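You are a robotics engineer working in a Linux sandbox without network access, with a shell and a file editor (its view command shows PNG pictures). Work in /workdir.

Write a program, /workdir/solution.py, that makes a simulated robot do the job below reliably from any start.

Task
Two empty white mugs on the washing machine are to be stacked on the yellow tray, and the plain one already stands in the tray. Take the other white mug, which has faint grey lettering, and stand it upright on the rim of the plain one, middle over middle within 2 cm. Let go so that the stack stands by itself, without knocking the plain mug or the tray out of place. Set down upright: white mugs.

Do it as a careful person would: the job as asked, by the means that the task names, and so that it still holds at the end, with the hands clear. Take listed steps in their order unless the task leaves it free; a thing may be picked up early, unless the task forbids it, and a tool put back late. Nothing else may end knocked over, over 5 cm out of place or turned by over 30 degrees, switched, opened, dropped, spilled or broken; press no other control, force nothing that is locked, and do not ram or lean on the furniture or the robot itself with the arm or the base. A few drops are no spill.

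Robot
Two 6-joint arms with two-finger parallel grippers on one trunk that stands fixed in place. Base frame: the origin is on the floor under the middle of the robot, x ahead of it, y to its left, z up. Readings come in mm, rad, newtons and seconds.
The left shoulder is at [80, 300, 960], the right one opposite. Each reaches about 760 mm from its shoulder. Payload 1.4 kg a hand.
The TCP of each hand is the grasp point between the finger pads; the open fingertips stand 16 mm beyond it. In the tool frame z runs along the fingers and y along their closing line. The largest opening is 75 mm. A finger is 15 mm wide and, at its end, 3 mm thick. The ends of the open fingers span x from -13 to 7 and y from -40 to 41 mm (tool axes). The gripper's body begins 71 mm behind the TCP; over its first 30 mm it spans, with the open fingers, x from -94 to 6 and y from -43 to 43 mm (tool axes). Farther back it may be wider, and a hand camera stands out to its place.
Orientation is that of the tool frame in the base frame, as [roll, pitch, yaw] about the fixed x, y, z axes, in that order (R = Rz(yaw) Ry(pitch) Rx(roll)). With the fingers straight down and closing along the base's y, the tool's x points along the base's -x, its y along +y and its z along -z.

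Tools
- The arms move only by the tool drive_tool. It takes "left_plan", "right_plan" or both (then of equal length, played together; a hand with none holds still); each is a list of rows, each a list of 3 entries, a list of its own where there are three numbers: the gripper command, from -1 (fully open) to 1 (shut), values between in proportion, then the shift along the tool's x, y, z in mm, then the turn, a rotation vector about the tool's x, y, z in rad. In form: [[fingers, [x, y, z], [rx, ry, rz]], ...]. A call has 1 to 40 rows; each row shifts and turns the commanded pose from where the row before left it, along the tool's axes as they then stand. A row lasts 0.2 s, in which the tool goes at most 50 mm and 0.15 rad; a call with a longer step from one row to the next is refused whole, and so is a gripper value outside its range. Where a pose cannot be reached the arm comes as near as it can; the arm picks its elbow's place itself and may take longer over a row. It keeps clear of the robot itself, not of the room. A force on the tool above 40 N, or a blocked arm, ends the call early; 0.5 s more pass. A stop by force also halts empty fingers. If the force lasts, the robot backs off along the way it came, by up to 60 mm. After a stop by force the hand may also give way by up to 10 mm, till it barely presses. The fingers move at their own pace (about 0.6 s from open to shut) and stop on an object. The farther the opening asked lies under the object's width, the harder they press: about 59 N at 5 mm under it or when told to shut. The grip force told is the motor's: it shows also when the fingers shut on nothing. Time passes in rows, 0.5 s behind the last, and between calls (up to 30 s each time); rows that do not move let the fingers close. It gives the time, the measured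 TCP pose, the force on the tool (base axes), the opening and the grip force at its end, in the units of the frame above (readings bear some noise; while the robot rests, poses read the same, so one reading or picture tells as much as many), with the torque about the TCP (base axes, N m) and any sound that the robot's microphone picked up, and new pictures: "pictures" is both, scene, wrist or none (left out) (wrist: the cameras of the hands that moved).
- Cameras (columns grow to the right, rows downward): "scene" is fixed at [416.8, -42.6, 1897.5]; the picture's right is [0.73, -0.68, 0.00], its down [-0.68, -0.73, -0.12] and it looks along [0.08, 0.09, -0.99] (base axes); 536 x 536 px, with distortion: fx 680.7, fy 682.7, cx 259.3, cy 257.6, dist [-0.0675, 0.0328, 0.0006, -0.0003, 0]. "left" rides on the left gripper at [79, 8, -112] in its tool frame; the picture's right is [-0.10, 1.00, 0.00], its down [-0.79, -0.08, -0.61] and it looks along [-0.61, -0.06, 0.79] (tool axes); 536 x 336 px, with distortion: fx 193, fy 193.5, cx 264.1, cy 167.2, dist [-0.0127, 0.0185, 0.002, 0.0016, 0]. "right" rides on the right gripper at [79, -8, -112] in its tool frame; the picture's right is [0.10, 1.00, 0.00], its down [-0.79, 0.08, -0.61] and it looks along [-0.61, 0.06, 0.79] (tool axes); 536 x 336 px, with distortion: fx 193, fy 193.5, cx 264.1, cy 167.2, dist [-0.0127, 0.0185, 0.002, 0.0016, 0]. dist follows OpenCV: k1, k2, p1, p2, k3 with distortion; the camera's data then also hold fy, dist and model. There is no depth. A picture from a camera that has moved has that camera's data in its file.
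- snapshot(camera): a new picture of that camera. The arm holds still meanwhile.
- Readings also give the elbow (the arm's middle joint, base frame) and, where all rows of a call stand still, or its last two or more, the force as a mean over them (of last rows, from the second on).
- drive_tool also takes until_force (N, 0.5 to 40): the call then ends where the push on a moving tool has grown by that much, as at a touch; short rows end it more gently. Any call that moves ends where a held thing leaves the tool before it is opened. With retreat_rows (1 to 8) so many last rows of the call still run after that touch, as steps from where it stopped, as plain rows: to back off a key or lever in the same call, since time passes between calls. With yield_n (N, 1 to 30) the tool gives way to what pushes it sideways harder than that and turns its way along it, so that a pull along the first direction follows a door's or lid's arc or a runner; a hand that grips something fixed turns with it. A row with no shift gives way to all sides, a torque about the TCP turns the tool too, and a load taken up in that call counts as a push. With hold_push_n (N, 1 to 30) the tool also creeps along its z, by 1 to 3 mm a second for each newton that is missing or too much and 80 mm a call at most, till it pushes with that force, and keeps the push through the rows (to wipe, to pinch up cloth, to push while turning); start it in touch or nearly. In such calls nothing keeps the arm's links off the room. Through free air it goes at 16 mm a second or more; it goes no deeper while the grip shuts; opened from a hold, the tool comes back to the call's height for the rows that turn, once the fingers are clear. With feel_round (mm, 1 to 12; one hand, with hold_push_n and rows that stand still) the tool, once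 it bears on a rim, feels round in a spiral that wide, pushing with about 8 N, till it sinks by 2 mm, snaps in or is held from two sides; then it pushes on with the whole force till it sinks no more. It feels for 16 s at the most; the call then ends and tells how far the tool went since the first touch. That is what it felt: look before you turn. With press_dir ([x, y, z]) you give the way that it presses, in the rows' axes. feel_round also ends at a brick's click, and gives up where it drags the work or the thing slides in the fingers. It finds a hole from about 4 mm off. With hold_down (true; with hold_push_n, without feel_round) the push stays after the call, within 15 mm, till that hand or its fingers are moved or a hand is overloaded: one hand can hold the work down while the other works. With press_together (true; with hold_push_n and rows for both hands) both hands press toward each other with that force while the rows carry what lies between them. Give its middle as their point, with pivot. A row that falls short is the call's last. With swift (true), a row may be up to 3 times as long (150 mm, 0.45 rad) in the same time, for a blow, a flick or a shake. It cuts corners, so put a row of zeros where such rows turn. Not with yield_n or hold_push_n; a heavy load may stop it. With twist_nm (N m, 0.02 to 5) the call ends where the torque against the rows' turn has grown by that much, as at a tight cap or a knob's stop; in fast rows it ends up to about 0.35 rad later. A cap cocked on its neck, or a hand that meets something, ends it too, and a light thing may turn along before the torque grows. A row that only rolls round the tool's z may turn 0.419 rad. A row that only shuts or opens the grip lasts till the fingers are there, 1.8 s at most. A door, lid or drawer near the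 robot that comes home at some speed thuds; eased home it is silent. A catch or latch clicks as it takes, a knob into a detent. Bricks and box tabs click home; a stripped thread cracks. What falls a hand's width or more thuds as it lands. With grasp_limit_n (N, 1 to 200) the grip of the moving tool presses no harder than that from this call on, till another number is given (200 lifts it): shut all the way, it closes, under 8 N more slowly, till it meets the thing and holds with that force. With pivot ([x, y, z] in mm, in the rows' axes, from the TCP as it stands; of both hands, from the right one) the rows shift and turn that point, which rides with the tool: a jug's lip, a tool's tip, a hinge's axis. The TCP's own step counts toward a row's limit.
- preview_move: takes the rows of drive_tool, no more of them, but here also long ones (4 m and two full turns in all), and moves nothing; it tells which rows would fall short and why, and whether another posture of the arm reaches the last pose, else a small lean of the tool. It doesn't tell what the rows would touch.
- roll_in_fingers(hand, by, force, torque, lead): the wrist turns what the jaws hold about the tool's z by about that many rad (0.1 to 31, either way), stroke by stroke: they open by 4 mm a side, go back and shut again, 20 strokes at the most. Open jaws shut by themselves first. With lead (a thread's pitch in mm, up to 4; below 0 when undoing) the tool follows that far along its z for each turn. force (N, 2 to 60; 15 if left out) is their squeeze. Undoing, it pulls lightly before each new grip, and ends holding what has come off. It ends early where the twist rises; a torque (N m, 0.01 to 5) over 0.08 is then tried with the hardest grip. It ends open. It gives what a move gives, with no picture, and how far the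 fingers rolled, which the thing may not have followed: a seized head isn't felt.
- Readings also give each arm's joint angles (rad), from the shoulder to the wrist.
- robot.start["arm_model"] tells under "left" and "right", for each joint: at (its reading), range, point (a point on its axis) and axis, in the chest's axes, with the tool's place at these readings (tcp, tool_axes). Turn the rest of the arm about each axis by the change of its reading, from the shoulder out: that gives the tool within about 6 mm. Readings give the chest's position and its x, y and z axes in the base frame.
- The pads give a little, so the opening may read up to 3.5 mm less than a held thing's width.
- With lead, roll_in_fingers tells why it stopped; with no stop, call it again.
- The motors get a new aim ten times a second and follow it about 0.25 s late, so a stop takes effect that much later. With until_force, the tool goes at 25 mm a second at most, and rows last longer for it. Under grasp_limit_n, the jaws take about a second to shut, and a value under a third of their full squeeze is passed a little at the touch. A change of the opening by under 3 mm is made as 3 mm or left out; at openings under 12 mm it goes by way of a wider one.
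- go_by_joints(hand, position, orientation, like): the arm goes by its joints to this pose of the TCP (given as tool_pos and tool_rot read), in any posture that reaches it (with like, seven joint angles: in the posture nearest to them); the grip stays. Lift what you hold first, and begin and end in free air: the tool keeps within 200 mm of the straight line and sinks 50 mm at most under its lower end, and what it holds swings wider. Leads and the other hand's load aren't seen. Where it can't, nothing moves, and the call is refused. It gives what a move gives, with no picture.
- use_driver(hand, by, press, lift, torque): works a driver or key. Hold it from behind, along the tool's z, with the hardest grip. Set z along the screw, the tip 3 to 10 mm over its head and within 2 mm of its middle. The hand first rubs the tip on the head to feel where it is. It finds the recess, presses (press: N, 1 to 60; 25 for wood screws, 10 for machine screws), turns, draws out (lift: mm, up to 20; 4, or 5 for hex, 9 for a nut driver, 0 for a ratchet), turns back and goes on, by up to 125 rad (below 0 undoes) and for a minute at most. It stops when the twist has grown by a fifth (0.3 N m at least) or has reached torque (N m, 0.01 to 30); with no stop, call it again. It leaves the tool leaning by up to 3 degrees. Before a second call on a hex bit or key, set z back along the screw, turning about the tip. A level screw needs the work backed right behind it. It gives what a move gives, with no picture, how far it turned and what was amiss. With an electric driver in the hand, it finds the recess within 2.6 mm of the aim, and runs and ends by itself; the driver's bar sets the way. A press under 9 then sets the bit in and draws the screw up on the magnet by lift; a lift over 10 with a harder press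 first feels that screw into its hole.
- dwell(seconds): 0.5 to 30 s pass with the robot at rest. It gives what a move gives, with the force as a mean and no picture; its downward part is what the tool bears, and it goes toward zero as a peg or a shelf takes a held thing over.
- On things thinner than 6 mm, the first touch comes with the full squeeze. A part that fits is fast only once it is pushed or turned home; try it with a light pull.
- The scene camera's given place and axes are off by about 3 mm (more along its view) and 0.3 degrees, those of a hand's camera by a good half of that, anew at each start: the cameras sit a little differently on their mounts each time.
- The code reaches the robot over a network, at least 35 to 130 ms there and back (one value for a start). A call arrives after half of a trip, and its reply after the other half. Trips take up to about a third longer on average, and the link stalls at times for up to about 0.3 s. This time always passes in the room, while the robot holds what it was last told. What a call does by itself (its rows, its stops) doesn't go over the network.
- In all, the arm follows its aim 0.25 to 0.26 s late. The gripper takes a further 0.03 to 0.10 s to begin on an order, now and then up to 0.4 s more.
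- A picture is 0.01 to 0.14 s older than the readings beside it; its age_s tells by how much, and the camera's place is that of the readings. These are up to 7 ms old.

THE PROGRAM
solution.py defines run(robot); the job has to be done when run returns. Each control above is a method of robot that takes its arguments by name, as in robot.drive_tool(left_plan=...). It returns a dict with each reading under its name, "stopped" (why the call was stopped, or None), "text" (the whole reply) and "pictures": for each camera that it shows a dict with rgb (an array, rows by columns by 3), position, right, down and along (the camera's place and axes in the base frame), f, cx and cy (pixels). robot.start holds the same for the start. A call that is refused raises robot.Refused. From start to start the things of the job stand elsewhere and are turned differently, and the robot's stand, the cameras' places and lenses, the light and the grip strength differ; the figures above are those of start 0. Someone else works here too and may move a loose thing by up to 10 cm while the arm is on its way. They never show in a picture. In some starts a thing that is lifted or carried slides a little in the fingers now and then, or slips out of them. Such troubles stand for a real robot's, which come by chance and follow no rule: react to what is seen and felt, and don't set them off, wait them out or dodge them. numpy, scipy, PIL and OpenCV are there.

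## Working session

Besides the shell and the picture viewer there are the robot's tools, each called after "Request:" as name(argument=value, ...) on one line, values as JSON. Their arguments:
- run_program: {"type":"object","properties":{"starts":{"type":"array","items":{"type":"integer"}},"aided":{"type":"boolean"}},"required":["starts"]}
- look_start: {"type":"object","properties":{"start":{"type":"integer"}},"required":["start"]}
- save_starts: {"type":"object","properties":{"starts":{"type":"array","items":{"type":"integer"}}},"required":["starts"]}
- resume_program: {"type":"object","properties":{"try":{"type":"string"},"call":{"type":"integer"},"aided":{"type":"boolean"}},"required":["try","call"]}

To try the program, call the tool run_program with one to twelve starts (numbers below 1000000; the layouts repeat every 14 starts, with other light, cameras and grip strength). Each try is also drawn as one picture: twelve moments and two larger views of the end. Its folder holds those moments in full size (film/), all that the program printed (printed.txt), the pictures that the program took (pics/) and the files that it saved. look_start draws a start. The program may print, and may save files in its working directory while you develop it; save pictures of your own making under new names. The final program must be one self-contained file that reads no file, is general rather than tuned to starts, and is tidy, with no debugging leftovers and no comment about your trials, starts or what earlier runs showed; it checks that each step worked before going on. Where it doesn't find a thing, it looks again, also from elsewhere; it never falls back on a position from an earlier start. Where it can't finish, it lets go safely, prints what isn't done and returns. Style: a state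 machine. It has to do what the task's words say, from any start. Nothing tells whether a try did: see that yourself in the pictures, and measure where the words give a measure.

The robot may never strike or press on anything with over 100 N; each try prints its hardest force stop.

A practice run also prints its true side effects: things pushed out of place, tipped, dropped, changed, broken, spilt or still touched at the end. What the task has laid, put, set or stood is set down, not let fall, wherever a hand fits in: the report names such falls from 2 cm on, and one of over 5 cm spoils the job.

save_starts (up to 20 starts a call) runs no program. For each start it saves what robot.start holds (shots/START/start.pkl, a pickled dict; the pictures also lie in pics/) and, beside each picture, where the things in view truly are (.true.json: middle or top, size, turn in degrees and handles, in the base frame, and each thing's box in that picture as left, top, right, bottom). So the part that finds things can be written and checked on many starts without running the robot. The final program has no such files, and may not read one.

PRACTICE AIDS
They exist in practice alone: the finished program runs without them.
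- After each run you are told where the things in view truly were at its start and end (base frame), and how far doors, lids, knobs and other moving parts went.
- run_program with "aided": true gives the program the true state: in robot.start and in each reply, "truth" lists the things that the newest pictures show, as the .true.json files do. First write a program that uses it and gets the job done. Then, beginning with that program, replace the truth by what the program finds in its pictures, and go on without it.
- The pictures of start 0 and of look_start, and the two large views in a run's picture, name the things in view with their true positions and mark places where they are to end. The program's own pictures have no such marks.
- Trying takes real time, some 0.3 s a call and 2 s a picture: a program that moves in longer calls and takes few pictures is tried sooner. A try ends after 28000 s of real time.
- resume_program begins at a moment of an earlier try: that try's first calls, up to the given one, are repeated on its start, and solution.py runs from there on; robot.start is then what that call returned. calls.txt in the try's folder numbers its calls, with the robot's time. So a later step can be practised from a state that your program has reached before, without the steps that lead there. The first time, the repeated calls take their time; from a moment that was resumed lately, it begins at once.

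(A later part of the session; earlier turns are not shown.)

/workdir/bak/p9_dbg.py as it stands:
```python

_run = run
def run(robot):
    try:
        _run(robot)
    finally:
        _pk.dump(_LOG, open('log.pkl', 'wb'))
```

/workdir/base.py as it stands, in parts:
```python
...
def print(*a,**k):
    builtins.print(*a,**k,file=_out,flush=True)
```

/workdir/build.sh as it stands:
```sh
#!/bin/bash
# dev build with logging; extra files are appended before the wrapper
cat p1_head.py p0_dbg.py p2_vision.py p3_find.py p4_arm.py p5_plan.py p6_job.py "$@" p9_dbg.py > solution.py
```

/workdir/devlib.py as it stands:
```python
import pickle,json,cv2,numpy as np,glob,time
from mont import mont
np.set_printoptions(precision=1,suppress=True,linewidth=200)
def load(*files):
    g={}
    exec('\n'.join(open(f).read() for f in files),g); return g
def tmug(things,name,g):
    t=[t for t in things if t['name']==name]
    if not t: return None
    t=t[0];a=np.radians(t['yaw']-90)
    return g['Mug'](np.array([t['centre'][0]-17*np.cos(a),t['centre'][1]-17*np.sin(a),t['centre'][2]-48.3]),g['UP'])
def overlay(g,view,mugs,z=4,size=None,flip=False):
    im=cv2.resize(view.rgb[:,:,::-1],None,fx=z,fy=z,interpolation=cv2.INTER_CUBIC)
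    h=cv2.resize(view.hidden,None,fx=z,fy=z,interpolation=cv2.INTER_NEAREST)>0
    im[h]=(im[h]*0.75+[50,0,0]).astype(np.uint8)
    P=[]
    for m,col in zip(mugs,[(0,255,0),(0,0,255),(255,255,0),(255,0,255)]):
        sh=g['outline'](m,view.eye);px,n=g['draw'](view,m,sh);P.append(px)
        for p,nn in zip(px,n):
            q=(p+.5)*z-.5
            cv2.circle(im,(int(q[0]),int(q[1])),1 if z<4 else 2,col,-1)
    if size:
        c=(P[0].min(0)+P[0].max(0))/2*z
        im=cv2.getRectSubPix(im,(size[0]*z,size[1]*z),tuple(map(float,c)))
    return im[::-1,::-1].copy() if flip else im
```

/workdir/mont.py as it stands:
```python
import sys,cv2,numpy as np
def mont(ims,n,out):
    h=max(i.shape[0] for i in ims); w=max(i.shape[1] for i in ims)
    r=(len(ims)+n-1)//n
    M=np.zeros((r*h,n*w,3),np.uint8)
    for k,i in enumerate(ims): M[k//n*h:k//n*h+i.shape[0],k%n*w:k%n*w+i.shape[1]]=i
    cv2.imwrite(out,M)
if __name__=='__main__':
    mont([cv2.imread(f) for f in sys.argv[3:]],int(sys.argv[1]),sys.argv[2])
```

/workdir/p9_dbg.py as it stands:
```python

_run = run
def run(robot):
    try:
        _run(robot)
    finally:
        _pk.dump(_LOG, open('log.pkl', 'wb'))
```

Request:
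run_program(starts=[23], aided=true)

```text
start 23: the program ran to its end; ended at 76 s after 60 calls; force stops 0; side effects: none; picture: runs/018_start23/film.png
truly, at the start (base frame, mm): wrapped mug blank middle [542.0, -67.0, 898.0], turned 90.0 degrees; plain mug middle [517.0, 130.0, 902.0], turned 90.0 degrees; washing machine soap drawer middle [417.0, 236.0, 770.0], slid to 0.0 (shut 0.0, open 200.0); washing machine start button middle [334.0, -205.0, 760.0], slid to -0.0 (shut 0.0, open 2.0); tumble dryer start button middle [314.0, 435.0, 760.0], slid to -0.0 (shut 0.0, open 2.0); finished work tray middle [500.0, 130.0, 865.0], turned -180.0 degrees; washing machine power button middle [334.0, -100.0, 760.0], slid to -0.0 (shut 0.0, open 2.0); washing machine program dial middle [326.0, 55.0, 776.0], turned to -0.0 degrees (shut 0.0, open 315.0); lint roller middle [470.0, 600.0, 876.0], turned 100.0 degrees; fabric softener middle [710.0, 170.0, 981.0], turned -100.0 degrees; laundry detergent middle [690.0, -70.0, 991.0], turned -90.0 degrees; lid middle [710.0, 170.0, 1098.0], turned -100.0 degrees; lid middle [690.0, -70.0, 1116.0], turned -90.0 degrees
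truly, at the end (base frame, mm): wrapped mug blank middle [512.0, 143.0, 999.0], turned 136.0 degrees; plain mug middle [517.0, 130.0, 902.0], turned 90.0 degrees; washing machine start button middle [334.0, -205.0, 760.0], slid to -0.0 (shut 0.0, open 2.0); washing machine soap drawer middle [417.0, 236.0, 770.0], slid to 0.0 (shut 0.0, open 200.0); finished work tray middle [500.0, 130.0, 865.0], turned -180.0 degrees; washing machine power button middle [334.0, -100.0, 760.0], slid to -0.0 (shut 0.0, open 2.0); washing machine program dial middle [326.0, 55.0, 776.0], turned to -0.0 degrees (shut 0.0, open 315.0); lint roller middle [470.0, 600.0, 876.0], turned 100.0 degrees; fabric softener middle [710.0, 170.0, 981.0], turned -100.0 degrees; lid middle [710.0, 170.0, 1098.0], turned -100.0 degrees
truly, parts that move: washing machine soap drawer slides from 0 (shut) to 200 (open) mm: 0 at the start, 0 to 0 on the way, 0 at the end; washing machine start button slides from 0 (shut) to 2 (open) mm: -0 at the start, -0 to -0 on the way, -0 at the end; tumble dryer start button slides from 0 (shut) to 2 (open) mm: -0 at the start, -0 to -0 on the way, -0 at the end; washing machine power button slides from 0 (shut) to 2 (open) mm: -0 at the start, -0 to -0 on the way, -0 at the end; washing machine program dial turns from 0 (shut) to 315 (open) degrees: -0 at the start, -0 to -0 on the way, -0 at the end
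Setback: forced drop
Done: the mug stands on the plain one, 2 mm from its middle.
```

```bash
cd /workdir && grep -m1 -B6 "SETBACK forced" runs/018_start23/out.txt | grep pic; ./build.sh
```

```text
   pic 7 left  wrapp [527 -62 904] yaw 6 tilt 1 plain [500 130 854] yaw 0 tilt 0
```

```bash
cd /workdir && python3 - <<'E'
from devlib import *
np.set_printoptions(precision=2)
d=pickle.load(open('shots/0/start.pkl','rb'));m=d['arm_model']['left']
for k,v in m.items(): print(k,np.array(v).round(2).tolist())
print(np.array(d['arm_model']['right']['range']).round(2).tolist())
for r in ('012_start17','016_start23'):
    L=pickle.load(open('runs/%s/log.pkl'%r,'rb'))
    print([t for t in L[-1]['truth'] if 'wrapped' in t['name']] or [t for t in [e for e in L if e['cam']=='scene'][-1]['truth'] if 'wrapped' in t['name']])
ims=[]
for r in ('012_start17','016_start23'):
    L=pickle.load(open('runs/%s/log.pkl'%r,'rb'));e=[e for e in L if e['cam']=='scene'][-1]
    ims.append(cv2.resize(e['pic']['rgb'][120:420,180:480,::-1],None,fx=2,fy=2,interpolation=cv2.INTER_CUBIC))
for r in ('014_start17','015_start17'):
    f=sorted(glob.glob('runs/%s/pics/*scene.png'%r))[-1]
    ims.append(cv2.resize(cv2.imread(f)[120:420,180:480],None,fx=2,fy=2,interpolation=cv2.INTER_CUBIC))
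cv2.imwrite('m1.png',np.vstack([np.hstack(ims[:2]),np.hstack(ims[2:])]))
E
```

```text
at [0.0, 0.47, 0.0, 1.63, 1.04, 1.58, -0.01]
range [[-2.58, 3.02], [-1.54, 2.06], [0.0, 0.0], [0.03, 3.05], [-1.54, 1.54], [0.03, 3.11], [-2.06, 2.06]]
point [[60.0, 300.0, -40.9], [80.0, 299.9, 0.0], [80.0, 299.9, 0.0], [198.6, 299.4, 235.9], [440.6, 298.3, 165.0], [480.7, 298.1, 91.3], [441.4, 298.5, 55.7]]
axis [[0.0, 0.0, -1.0], [0.0, 1.0, 0.0], [0.0, 0.0, 0.0], [0.0, 1.0, 0.0], [0.0, 1.0, 0.0], [1.0, -0.0, 0.01], [-0.01, -0.01, 1.0]]Traceback (most recent call last):
  File "<stdin>", line 4, in <module>
numpy._core._exceptions._UFuncOutputCastingError: Cannot cast ufunc 'multiply' output from dtype('float64') to dtype('bool') with casting rule 'same_kind'
```

View /workdir/m1.png

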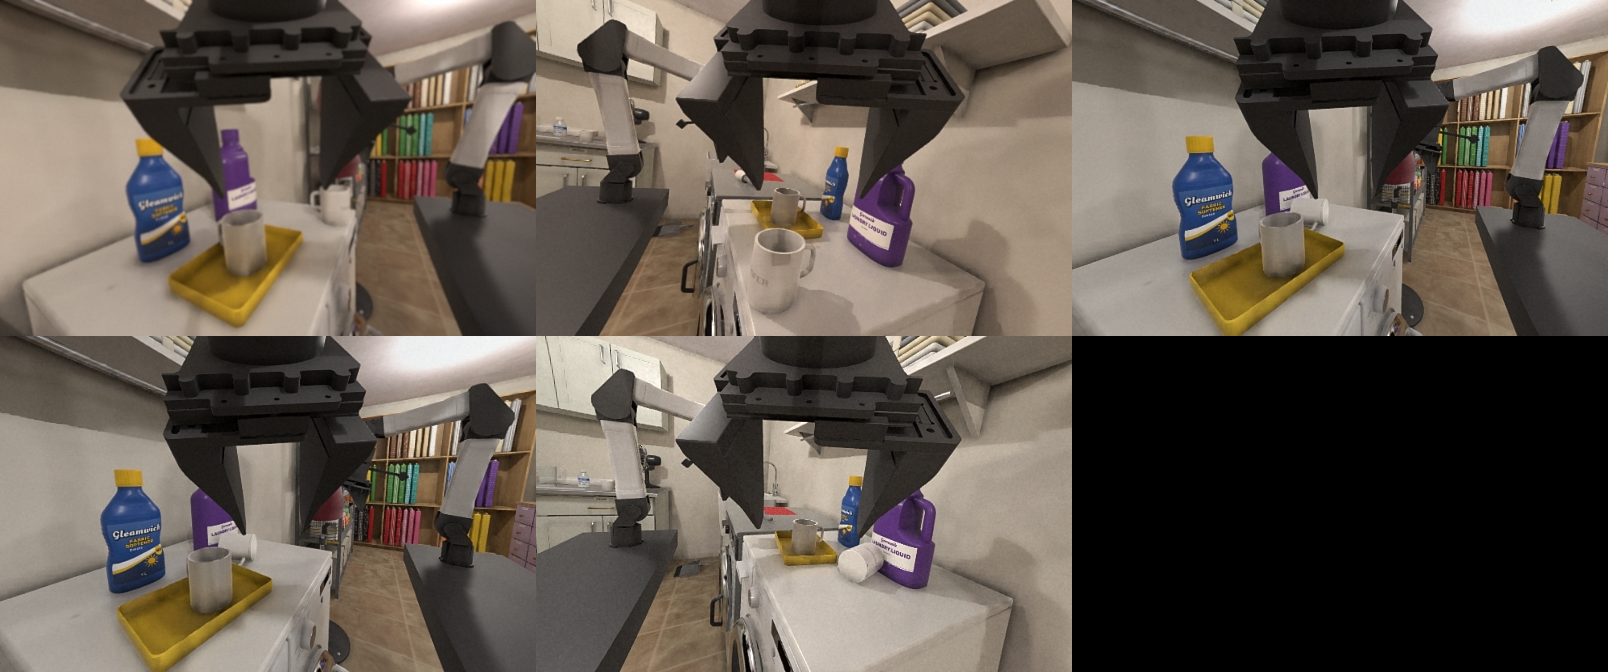

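```bash
cd /workdir && ls && cat build.sh && wc -l p*.py && cat p1_head.py p2_vision.py
```

```text
bak
base.py
build.sh
devlib.py
e1.py
e2.py
ex_head.py
handles.pkl
kin.py
li.py
lo.py
m1.png
m2.png
mont.py
mt.py
old_p3.py
old_p5.py
old_p6.py
p0_dbg.py
p1_head.py
p2_vision.py
p3_find.py
p4_arm.py
p5_plan.py
p6_job.py
p9_dbg.py
pics
rep.py
runs
s_new.py
s_old.py
sh.py
shots
show.py
sm.py
solution.py
start0
t1.py
t10.py
t11.py
t2.py
t3.py
t4.py
t5.py
t6.py
t7.py
t8.py
t9.py
x1.py
x2.py
z1.py
#!/bin/bash
# dev build with logging; extra files are appended before the wrapper
cat p1_head.py p0_dbg.py p2_vision.py p3_find.py p4_arm.py p5_plan.py p6_job.py "$@" p9_dbg.py > solution.py
   24 p0_dbg.py
  120 p1_head.py
  213 p2_vision.py
  123 p3_find.py
  138 p4_arm.py
   89 p5_plan.py
  438 p6_job.py
    7 p9_dbg.py
 1152 total
"""Stack the lettered white mug on the plain one that stands in the yellow tray.

A mug is wider than the jaws open, so it is pinched by its wall, with the hand
slanted as steeply as the arm's reach allows. Mugs are found by fitting their
outline to the pictures. Lengths are in mm, angles in rad, places in the base frame.
"""
import re
from collections import namedtuple
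from itertools import product

import cv2
import numpy as np
from scipy.spatial.transform import Rotation

UP = np.array([0.0, 0.0, 1.0])
DEG = np.pi / 180

# The things of the job.
WORKTOP_Z = 850.0
TRAY_FLOOR_Z = 854.0
TRAY_EDGE_Z = 880.0
MUG_HEIGHT = 97.0
MUG_RADIUS = 40.3
MUG_BORE = 36.0
MUG_FLOOR = 7.0
HANDLE_REACH = 74.0
STACK_Z = TRAY_FLOOR_Z + MUG_HEIGHT


# ---------------------------------------------------------------- geometry

def unit(v):
    return v / np.linalg.norm(v, axis=-1, keepdims=True)


def turn(rotvec):
    return Rotation.from_rotvec(rotvec).as_matrix()


def rotvec(matrix):
    return Rotation.from_matrix(matrix).as_rotvec()


def turn_between(a, b):
    """The smallest rotation that takes direction a to direction b."""
    a, b = unit(a), unit(b)
    normal = np.cross(a, b)
    sine = np.linalg.norm(normal)
    return turn(normal * np.arctan2(sine, a @ b) / max(sine, 1e-12))


def heading(azimuth):
    return np.array([np.cos(azimuth), np.sin(azimuth), 0.0])


def circle(count):
    return np.array([heading(2 * np.pi * i / count) for i in range(count)])


def box(x, y, z):
    return np.array(list(product(x, y, z)), float)


def azimuth_of(v):
    return np.arctan2(v[1], v[0])


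def wrap(angle):
    return (angle + np.pi) % (2 * np.pi) - np.pi


def apart(a, b):
    """Level distance between places."""
    return np.linalg.norm((np.asarray(a) - b)[..., :2], axis=-1)


class Pose(namedtuple("Pose", "place axes")):
    """A frame: its origin, and its axes as columns."""

    def shifted(self, by):
        return Pose(self.place + by, self.axes)

    def outward(self, points):
        return points @ self.axes.T + self.place

    def then(self, other):
        return Pose(self.outward(other.place), self.axes @ other.axes)

    def inverse(self):
        return Pose(-self.axes.T @ self.place, self.axes.T)


class Mug(namedtuple("Mug", "foot axis")):
    """A mug's pose: the middle of its underside, and its axis."""

    @property
    def rim(self):
        return self.foot + MUG_HEIGHT * self.axis

    @property
    def tilt(self):
        return np.arccos(np.clip(self.axis[2], -1, 1))

    def carried(self, pose):
        return Mug(pose.outward(self.foot), pose.axes @ self.axis)

    def turned(self, pivot, rotation):
        return self.carried(Pose(pivot - rotation @ pivot, rotation))

    def cross_axes(self):
        first = unit(np.cross(self.axis, np.eye(3)[np.argmin(np.abs(self.axis))]))
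        return np.array([first, np.cross(self.axis, first)])

    def nudged(self, shift, lean):
        return Mug(self.foot + shift, unit(self.axis + lean))


def upright(place, z):
    return Mug(np.array([place[0], place[1], z], float), UP)


# ------------------------------------------------------------------ vision

ANY_EDGE, DARK_INSIDE, LIGHT_INSIDE = 0, 1, 2
GOOD_MATCH = 0.42
FAIR_MATCH = 0.36  # enough where a mug is just where it was expected
Outline = namedtuple("Outline", "points along kind weight")
Fit = namedtuple("Fit", "mug match seen")


class View:
    """A picture with its camera model and its edges."""

    DIRECTIONS = 24
    BORDER = 64

    def __init__(self, picture):
        self.rgb = np.asarray(picture["rgb"])
        self.height, self.width = self.rgb.shape[:2]
        self.eye = np.array(picture["position"], float)
        self.axes = np.array([picture[k] for k in ("right", "down", "along")], float).T
        self.focal = np.array([picture["f"], picture.get("fy", picture["f"])], float)
        self.centre = np.array([picture["cx"], picture["cy"]], float)
        self.dist = np.array(picture.get("dist", np.zeros(5)), float)
        self.hidden = np.zeros((self.height, self.width), np.uint8)

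        smooth = cv2.GaussianBlur(self.rgb.astype(np.float32), (0, 0), 0.8)
        light = smooth.mean(axis=2)
        self.white = np.percentile(light, 85)
        self.light = light / self.white
        self.smooth = smooth / self.white
        root = np.sqrt(self.smooth + 0.05)
        tones = np.dstack([root.mean(axis=2),
                           0.6 * (root[..., 0] - root[..., 1]),
                           0.6 * (root[..., :2].mean(axis=2) - root[..., 2])])
        self.gx = cv2.Sobel(tones, cv2.CV_32F, 1, 0, scale=0.125)
        self.gy = cv2.Sobel(tones, cv2.CV_32F, 0, 1, scale=0.125)
        self.energy = (self.gx ** 2 + self.gy ** 2).sum(axis=2)
        self.grain = max(2.5 * np.sqrt(np.percentile(self.energy, 30)), 0.004)
        self.maps = {}

    def project(self, points):
        local = (points - self.eye) @ self.axes
        depth = np.maximum(local[..., 2], 1.0)
        x, y = np.clip(local[..., 0] / depth, -4, 4), np.clip(local[..., 1] / depth, -4, 4)
        k1, k2, p1, p2, k3 = self.dist
        r2 = x * x + y * y
        gain = 1 + r2 * (k1 + r2 * (k2 + r2 * k3))
        bent = np.stack([x * gain + 2 * p1 * x * y + p2 * (r2 + 2 * x * x),
                         y * gain + p1 * (r2 + 2 * y * y) + 2 * p2 * x * y], axis=-1)
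        return bent * self.focal + self.centre

    def rays(self, pixels):
        matrix = np.diag([*self.focal, 1.0])
        matrix[:2, 2] = self.centre
        flat = cv2.undistortPoints(np.reshape(pixels, (-1, 1, 2)).astype(float), matrix, self.dist)[:, 0]
        return unit(np.c_[flat, np.ones(len(flat))] @ self.axes.T)

    def on_level(self, pixels, z):
        rays = self.rays(pixels)
        return self.eye + rays * ((z - self.eye[2]) / rays[:, 2:])

    def sample(self, image, pixels):
        spots = np.atleast_2d(pixels).astype(np.float32)
        grid = spots if spots.ndim == 3 else spots[None]
        values = cv2.remap(image, grid, None, cv2.INTER_LINEAR, borderMode=cv2.BORDER_REPLICATE)
        return values if spots.ndim == 3 else values[0]

    def shows(self, pixels):
        inside = np.all((pixels > 2) & (pixels < [self.width - 3, self.height - 3]), axis=-1)
        return inside & (self.sample(self.hidden, pixels) == 0)

    def without(self, solids):
        """The same view with convex solids (each a set of points) marked as hiding what is behind."""
        other = object.__new__(View)
        other.__dict__.update(self.__dict__, hidden=self.hidden.copy())
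        for solid in solids:
            hull = cv2.convexHull(np.round(self.project(solid)).astype(np.int32))
            cv2.fillConvexPoly(other.hidden, hull, 1)
        return other

    def response(self, kind, direction):
        """How much each pixel is like an edge of this kind and direction, 0 to 1, with a border."""
        if kind == LIGHT_INSIDE:
            kind, direction = DARK_INSIDE, (direction + self.DIRECTIONS // 2) % self.DIRECTIONS
        if kind == ANY_EDGE:
            direction %= self.DIRECTIONS // 2
        if (kind, direction) not in self.maps:
            cos, sin = heading(2 * np.pi * direction / self.DIRECTIONS)[:2].astype(np.float32)
            across = self.gx * cos + self.gy * sin
            power = (across ** 2).sum(axis=2)
            likeness = power / (power + 4 * (self.energy - power) + 2 * self.grain ** 2)
            if kind == DARK_INSIDE:
                likeness *= across[..., 0] > 0
            self.maps[kind, direction] = np.pad(likeness.astype(np.float32), self.BORDER)
        return self.maps[kind, direction]


def outline(mug, eye):
    """Points on the edges of a mug that a camera at eye sees, in the mug's own axes (x toward the eye)."""
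    sight = eye - mug.foot
    height = sight @ mug.axis
    away = max(np.linalg.norm(sight - height * mug.axis), MUG_RADIUS + 0.5)
    graze = np.arccos(MUG_RADIUS / away)
    parts = []

    def arc(radius, z, angles, kind, weight):
        cos, sin, zero = np.cos(angles), np.sin(angles), np.zeros(len(angles))
        parts.append((np.c_[radius * cos, radius * sin, zero + z], np.c_[-sin, cos, zero], zero + kind, zero + weight))

    ring = wrap(np.arange(40) * np.pi / 20)
    near = np.abs(ring) < graze
    look_down = (height - MUG_HEIGHT) / away
    if look_down > 0.05:
        arc(MUG_RADIUS, MUG_HEIGHT, ring[~near], ANY_EDGE, 1.0)
        arc(MUG_BORE, MUG_HEIGHT, ring[near], DARK_INSIDE, 1.0)
    else:
        arc(MUG_RADIUS, MUG_HEIGHT, ring[near], ANY_EDGE, 1.0)
    if look_down > 0.25:
        arc(MUG_BORE, MUG_HEIGHT, ring[~near], DARK_INSIDE, 0.5)
        share = (MUG_HEIGHT - MUG_FLOOR) / (height - MUG_FLOOR)
        at_rim = np.hypot(MUG_BORE * np.cos(ring) * (1 - share) + away * share, MUG_BORE * np.sin(ring) * (1 - share))
        arc(MUG_BORE, MUG_FLOOR, ring[at_rim < MUG_BORE - 3], DARK_INSIDE, 1.0)
    if height > 0:
        arc(MUG_RADIUS, 0.0, ring[near], ANY_EDGE, 1.0)
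    count = int(18 * away / np.linalg.norm(sight))
    for sign in (1, -1):
        z = np.linspace(6, MUG_HEIGHT - 6, count)
        edge = MUG_RADIUS * heading(sign * graze)
        parts.append((edge + np.outer(z, UP), np.tile(-sign * UP, (count, 1)), np.full(count, ANY_EDGE), np.ones(count)))
    points, along, kind, weight = (np.concatenate(column) for column in zip(*parts))
    return Outline(points, along, kind.astype(int), weight)


def facing(mug, eye):
    """The mug's frame with its x toward the eye."""
    side = unit(np.cross(mug.axis, eye - mug.foot) + 1e-9)
    return Pose(mug.foot, np.c_[np.cross(side, mug.axis), side, mug.axis])


def draw(view, mug, shape):
    """Pixels and outward normals of an outline."""
    frame = facing(mug, view.eye)
    pixels = view.project(frame.outward(shape.points))
    along = unit(view.project(frame.outward(shape.points + shape.along)) - pixels + 1e-9)
    return pixels, np.c_[-along[:, 1], along[:, 0]]


def slide_outline(view, mug, reach):
    """Slide the mug's outline over the picture by up to reach pixels: the best score and its shift."""
    shape = outline(mug, view.eye)
    pixels, normals = draw(view, mug, shape)
    shown = view.shows(pixels)
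    directions = np.round(np.arctan2(normals[:, 1], normals[:, 0]) * View.DIRECTIONS / (2 * np.pi)).astype(int)
    corners = np.round(pixels).astype(int) + View.BORDER - reach
    size = 2 * reach + 1
    total = np.zeros((size, size), np.float32)
    for i in np.flatnonzero(shown):
        x, y = corners[i]
        total += shape.weight[i] * view.response(shape.kind[i], directions[i] % View.DIRECTIONS)[y:y + size, x:x + size]
    y, x = np.unravel_index(np.argmax(total), total.shape)
    return total[y, x] / (shape.weight[shown].sum() + 10), np.array([x - reach, y - reach], float)


def nearest_edges(view, pixels, normals, kind, reach):
    """For each outline point the way along its normal to the likeliest edge, and how clear that edge is."""
    steps = np.arange(-reach - 0.5, reach + 0.6, 0.5)
    spots = pixels[:, None] + steps[None, :, None] * normals[:, None]
    gx, gy = view.sample(view.gx, spots), view.sample(view.gy, spots)
    across = gx * normals[:, 0, None, None] + gy * normals[:, 1, None, None]
    power = (across ** 2).sum(axis=2)
    aslant = np.maximum((gx ** 2 + gy ** 2).sum(axis=2) - power, 0)
    clear = power / (power + 4 * aslant + view.grain ** 2)
    clear *= (kind[:, None] == ANY_EDGE) | (across[..., 0] > 0)
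    size = np.sqrt(power)
    before, here, after = size[:, :-2], size[:, 1:-1], size[:, 2:]
    clear = clear[:, 1:-1] * ((here >= before) & (here > after))
    offsets = steps[1:-1] + 0.25 * (after - before) / np.maximum(2 * here - before - after, 1e-9) * (clear > 0)
    best = np.argmax(clear * np.exp(-(offsets / reach) ** 2), axis=1)
    rows = np.arange(len(pixels))
    return offsets[rows, best], clear[rows, best]


def refine(view, mug, expected, spread, lean):
    """Fit a mug's pose to the edges near its outline.

    It is drawn toward the expected pose, which is good to spread (mm along x, y, z) and lean (rad).
    """
    scale = np.array([*spread, lean, lean])
    for reach in (4, 3, 3, 2, 2, 2):
        shape = outline(mug, view.eye)
        pixels, normals = draw(view, mug, shape)
        shown = view.shows(pixels)
        offsets, clear = nearest_edges(view, pixels, normals, shape.kind, reach)
        cross = mug.cross_axes()

        def moved(by):
            return mug.nudged(by[:3], by[3:] @ cross)

        probes = np.array([0.2, 0.2, 0.2, 0.002, 0.002])
        slopes = np.array([((draw(view, moved(probe), shape)[0] - pixels) * normals).sum(axis=1)
                           for probe in np.diag(probes)]).T / probes
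        pull = np.r_[expected.foot - mug.foot, cross @ expected.axis]
        change = np.zeros(5)
        for _ in range(4):
            misses = (offsets - slopes @ change) / (0.35 * reach)
            weights = shown * shape.weight * clear / (1 + misses ** 2) ** 2
            change = np.linalg.solve(slopes.T @ (slopes * weights[:, None]) + np.diag(scale ** -2.0),
                                     slopes.T @ (weights * offsets) + pull / scale ** 2)
        mug = moved(change)
    agree = clear * np.exp(-((offsets - slopes @ change) / 1.2) ** 2)
    seen = (shape.weight * shown).sum()
    return Fit(mug, (agree * shape.weight * shown).sum() / (seen + 5), seen / shape.weight.sum())
```

```bash
cd /workdir && cat p3_find.py p4_arm.py
```

```text
def find_standing(view, z, middle, radius, spread=0.3, lean=0.002):
    """Mugs that stand at height z (good to spread and lean) within about radius of middle, the clearest first."""
    cell = 60.0
    steps = np.arange(-(radius // cell), radius // cell + 1) * cell
    found = []
    for dx in steps:
        for dy in steps:
            guess = upright(middle + np.array([dx, dy, 0]), z)
            waist = guess.foot + 0.5 * MUG_HEIGHT * UP
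            reach = int(0.75 * cell * view.focal[0] / np.linalg.norm(waist - view.eye))
            score, shift = slide_outline(view, guess, min(reach, View.BORDER))
            if score > 0.3:
                found.append((score, swung(view, guess, shift) if spread > 1 else
                              upright(view.on_level(view.project(waist) + shift, waist[2])[0], z)))
    fits = []
    for _, guess in sorted(found, key=lambda entry: -entry[0])[:14]:
        if all(apart(guess.foot, fit.mug.foot) > 4 for fit in fits):
            fits.append(refine(view, guess, guess, (20, 20, spread), lean))
    mugs = []
    for fit in sorted(fits, key=lambda fit: -fit.match):
        alone = all(apart(fit.mug.foot, other.foot) > 1.8 * MUG_RADIUS for other in mugs)
        if fit.match > GOOD_MATCH and alone and looks_like_mug(view, fit.mug):
            mugs.append(fit.mug)
    return mugs


def swung(view, mug, shift):
    """The mug turned about the camera so that its image moves by shift."""
    waist = mug.foot + 0.5 * MUG_HEIGHT * mug.axis
    return mug.turned(view.eye, turn_between(waist - view.eye, view.rays(view.project(waist) + shift)[0]))


def track(view, expected, reach, spread, lean, leans=(0.0,), depths=(0.0,)):
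    """Fit a mug that lies within reach pixels of where it is expected, trying several leans and distances."""
    waist = expected.foot + 0.5 * MUG_HEIGHT * expected.axis
    sight = unit(waist - view.eye)
    cross = expected.cross_axes()
    guesses = []
    for depth, lean_a, lean_b in product(depths, leans, leans):
        axis = unit(expected.axis + np.array([lean_a, lean_b]) @ cross)
        guess = Mug(waist + depth * sight - 0.5 * MUG_HEIGHT * axis, axis)
        score, shift = slide_outline(view, guess, reach)
        guesses.append((score, swung(view, guess, shift)))
    guesses.sort(key=lambda entry: -entry[0])
    fits = [refine(view, guess, expected, spread, lean) for _, guess in guesses[:5]]
    return max(fits, key=lambda fit: fit.match)


def track_near(view, guesses):
    """The mug in a hand camera's view, near the first guess or, unless that is clearly so, near another; or None."""
    fits = []
    for guess in guesses:
        fits.append(track(view, guess, 26, (20, 20, 20), 0.12, (-0.07, 0, 0.07), np.linspace(-22, 22, 5)))
        as_expected = np.linalg.norm(fits[0].mug.foot - guesses[0].foot) < 6
        if fits[0].match > (0.46 if as_expected else 0.6):
            break
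    best = max(fits, key=lambda fit: fit.match)
    dbg_fit("hand%d" % len(fits), best, guesses[0])
    as_expected = max(np.linalg.norm(best.mug.foot - guesses[0].foot), np.linalg.norm(best.mug.rim - guesses[0].rim)) < 10
    return best.mug if best.match > (FAIR_MATCH if as_expected else GOOD_MATCH) else None


def looks_like_mug(view, mug):
    """Whether the rim is pale and, where the camera looks in deep enough, the inside much darker."""
    frame = facing(mug, view.eye)
    rim = view.project(frame.outward(0.5 * (MUG_RADIUS + MUG_BORE) * circle(24) + MUG_HEIGHT * UP))
    bore = view.project(frame.outward(box((20, 26), (-10, 0, 10), (MUG_HEIGHT,))))
    rim = rim[view.shows(rim)]
    if len(rim) < 6:
        return False
    pale = np.median(view.sample(view.light, rim))
    shallow = unit(view.eye - mug.rim)[2] < 0.85
    return pale > 0.42 and (shallow or view.sample(view.light, bore).min() < 0.65 * pale)


def tray_round(view, mug):
    """The share of a ring about the mug's foot that has the tray's colour."""
    red, green, blue = view.sample(view.smooth, view.project(mug.foot + 62 * circle(36))).T
    return np.mean((blue < 0.5 * green) & (green > 0.62 * red) & (green < 1.1 * red) & (red > 0.2))


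def tone_against(view, mug):
    """The picture's colours, with the white of the mug's rim as 1."""
    rim = mug.rim + 0.5 * (MUG_RADIUS + MUG_BORE) * circle(36)
    return view.smooth / np.median(view.sample(view.smooth, view.project(rim)), axis=0)


def handle_direction(view, mug):
    """The azimuth of a standing mug's handle: a white thing beside it with two parallel edges that soon end."""
    outward = circle(120)
    clear = view.without([mug_solid(mug, 1.0)])

    def edge(out, radius, z, side):
        pixels = view.project(mug.foot + np.outer(radius, out) + np.outer(z, mug.axis) + side * np.cross(UP, out))
        along = np.gradient(pixels, axis=0)
        normals = unit(np.c_[-along[:, 1], along[:, 0]] + 1e-9)
        offsets, clarity = nearest_edges(view, pixels, normals, np.full(len(z), ANY_EDGE), 2)
        return clarity * np.exp(-(offsets / 1.5) ** 2) * clear.shows(pixels)

    bow = np.linspace(-0.6, 1.25, 12)
    edges = []
    for out in outward:
        left, right = (edge(out, MUG_RADIUS + 4 + 29 * np.cos(bow), 50 + 33 * np.sin(bow), side) for side in (-5, 5))
        beyond = [edge(out, HANDLE_REACH + np.linspace(10, 26, 5), np.full(5, 66.0), side) for side in (-5, 5)]
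        edges.append(np.sqrt((left + 0.05) * (right + 0.05)).mean() * (1 - np.mean(beyond)))
    edges = 2 * np.array(edges) + np.roll(edges, 1) + np.roll(edges, -1)

    tone = tone_against(view, mug)
    white = (tone.min(axis=2) > 0.45) & (np.ptp(tone, axis=2) < 0.14 * tone.mean(axis=2))
    usable = cv2.erode(white.astype(np.uint8), np.ones((3, 3))) * (view.without([mug_solid(mug, 3.0)]).hidden == 0)
    gain = usable / np.sqrt(view.energy + (2 * view.grain) ** 2)
    gx, gy = view.gx[..., 0] * gain, view.gy[..., 0] * gain
    xx, xy, yy = (cv2.GaussianBlur(part.astype(np.float32), (0, 0), 3.0) for part in (gx * gx, gx * gy, gy * gy))
    corners = (xx + yy) / 2 - np.hypot((xx - yy) / 2, xy)
    corners = view.sample(corners, view.project(mug.foot + 62 * outward + 68 * mug.axis))
    return azimuth_of(outward[np.argmax(edges ** 2 * (corners + 1e-4))])


def mug_solid(mug, margin):
    ring = circle(24)[:, :2] @ mug.cross_axes() * (MUG_RADIUS + margin)
    return np.concatenate([mug.foot - margin * mug.axis + ring, mug.rim + margin * mug.axis + ring])


# -------------------------------------------------------------------- arms

class Halted(Exception):
    """A move ended early or was refused."""


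def slanted(azimuth, pitch):
    """Tool axes that point along azimuth, pitch below level, and close on a level line."""
    along = np.cos(pitch) * heading(azimuth) - np.sin(pitch) * UP
    closing = heading(azimuth + np.pi / 2)
    return np.c_[np.cross(closing, along), closing, along]


class Arm:
    """One arm. Its joints are soft, so the aim that it is sent differs from the pose that it reads."""

    MAX_OPENING = 75.0

    def __init__(self, robot, side):
        self.robot, self.side = robot, side
        self.read(robot.start)
        self.aim = self.pose
        self.opening = self.MAX_OPENING

        model = robot.start["arm_model"][side]
        chest = np.array(robot.start["chest position"], float)
        base, shoulder, _, elbow, wrist, _, roll = np.array(model["point"], float) + chest
        tool = Pose(np.array(model["tcp"], float) + chest, np.array(model["tool_axes"], float).T)
        self.base = np.array([base[0], base[1], shoulder[2]])
        self.shoulder_out = apart(shoulder, base)
        self.upper, self.fore = np.linalg.norm(elbow - shoulder), np.linalg.norm(wrist - elbow)
        self.knuckle = tool.inverse().outward(np.array(model["point"][5]) + chest)
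        self.knuckle[:2] = tool.inverse().outward(roll)[:2]
        self.wrist_link = np.linalg.norm(tool.outward(self.knuckle) - wrist)
        self.camera = tool.inverse().outward(np.array(robot.start["pictures"][side]["position"], float))
        self.rest = Pose(self.base + np.array([250.0, 0.1 * self.base[1], 45.0]), slanted(0.0, 75 * DEG))

    def read(self, reply):
        axes = Rotation.from_euler("xyz", reply[self.side + "_tool_rot"]).as_matrix()
        self.pose = Pose(np.array(reply[self.side + "_tool_pos"], float), axes)
        self.width = reply[self.side + "_grip_width"]

    @property
    def droop(self):
        """By how much the hand points lower than it is aimed: this grows with its load."""
        return rotvec(self.pose.axes @ self.aim.axes.T) @ heading(azimuth_of(self.pose.place - self.base) + np.pi / 2)

    def joints(self, pose):
        """Where the shoulder, wrist and knuckle lie with the tool at pose."""
        knuckle = pose.outward(self.knuckle)
        out = heading(azimuth_of(knuckle - self.base))
        along = pose.axes[:, 2]
        link = unit((along @ out) * out + along[2] * UP)
        return self.base + self.shoulder_out * out, knuckle - self.wrist_link * link, knuckle

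    def slack(self, pose):
        """How far the arm is from being stretched straight at pose."""
        shoulder, wrist, _ = self.joints(pose)
        return self.upper + self.fore - np.linalg.norm(wrist - shoulder)

    def within_reach(self, pose, slack=12.0):
        """The pose, drawn level toward the shoulder as far as reach demands."""
        inward = -heading(azimuth_of(pose.place - self.base))
        for _ in range(100):
            if self.slack(pose) >= slack:
                break
            pose = pose.shifted(3 * inward)
        return pose

    def solids(self, pose, width):
        """Convex bodies that enclose the fingers, the hand and the arm with the tool at pose."""
        half = width / 2
        ball = box((-1, 1), (-1, 1), (-1, 1))
        tool = [np.r_[box((-14, 9), (-half - 8, half + 8), (20,)), box((-55, 9), (-half - 34, half + 34), (-62,))],
                box((-96, 10), (-50, 50), (-60, -105)),
                box((-85, 0), (-42, 42), (-100, -205)),
                np.r_[self.camera + 20 * ball, self.knuckle + 20 * ball]]
        shoulder, wrist, knuckle = self.joints(pose)
        span = np.linalg.norm(wrist - shoulder)
        line = (wrist - shoulder) / span
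        foot = min((self.upper ** 2 - self.fore ** 2 + span ** 2) / (2 * span), self.upper)
        elbow = shoulder + foot * line + np.sqrt(self.upper ** 2 - foot ** 2) * unit(UP - line[2] * line)
        limbs = [np.r_[a + 31 * ball, b + 31 * ball] for a, b in ((knuckle, wrist), (wrist, elbow))]
        return [pose.outward(solid) for solid in tool] + limbs

    def drive(self, *aims, pace=30.0, pause=1):
        """Send the aim through these poses, pace mm a row at most."""
        fingers = 1 - 2 * self.opening / self.MAX_OPENING
        rows, here = [], self.aim
        for aim in aims:
            shift, twist = aim.place - here.place, rotvec(here.axes.T @ aim.axes)
            count = int(np.ceil(max(np.linalg.norm(shift) / pace, np.linalg.norm(twist) / (0.0035 * pace), 1)))
            for i in range(count):
                axes = here.axes @ turn(twist * i / count)
                rows.append([fingers, (axes.T @ shift / count).tolist(), (twist / count).tolist()])
            here = aim
        rows += [[fingers, [0, 0, 0], [0, 0, 0]]] * pause
        for first in range(0, len(rows), 40):
            try:
                reply = self.robot.drive_tool(**{self.side + "_plan": rows[first:first + 40]})
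            except self.robot.Refused as refusal:
                raise Halted(str(refusal)) from refusal
            self.read(reply)
            dbg_move(self, reply, here)
            short = [float(length) for length in re.findall(r"short by ([\d.]+) mm", reply["text"])]
            if reply["stopped"] or short:
                self.aim = self.pose
                harmless = self.hangs_under(here, reply["stopped"]) if reply["stopped"] else max(short) < 8
                if harmless and first + 40 >= len(rows):
                    return
                raise Halted(reply["stopped"] or "out of reach")
        self.aim = here

    def hangs_under(self, aim, stop):
        """Whether the tool merely sags below aim, which the robot has taken for a blocked arm."""
        return "blocked" in stop and apart(aim.place, self.pose.place) < 25 and 40 < (aim.place - self.pose.place)[2] < 75

    def aim_for(self, pose):
        """The aim that brings the tool to pose if it trails the aim as it does now."""
        swing = turn(wrap(azimuth_of(pose.place - self.base) - azimuth_of(self.pose.place - self.base)) * UP)
        lag = swing @ self.aim.axes @ self.pose.axes.T @ swing.T
        return self.within_reach(Pose(pose.place + swing @ (self.aim.place - self.pose.place), lag @ pose.axes), 3.0)

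    def move(self, *poses, pace=30.0):
        self.drive(*[self.aim_for(pose) for pose in poses], pace=pace)

    def settle(self, pose, tolerance):
        """Work the tool through the joints' friction till it reads close to pose, in height above all."""
        for _ in range(10):
            if apart(self.pose.place, pose.place) < 2 * tolerance and abs(self.pose.place[2] - pose.place[2]) < tolerance:
                return
            self.move(pose, pace=5)

    def set_opening(self, opening):
        self.opening = opening
        self.drive(pause=4)
```

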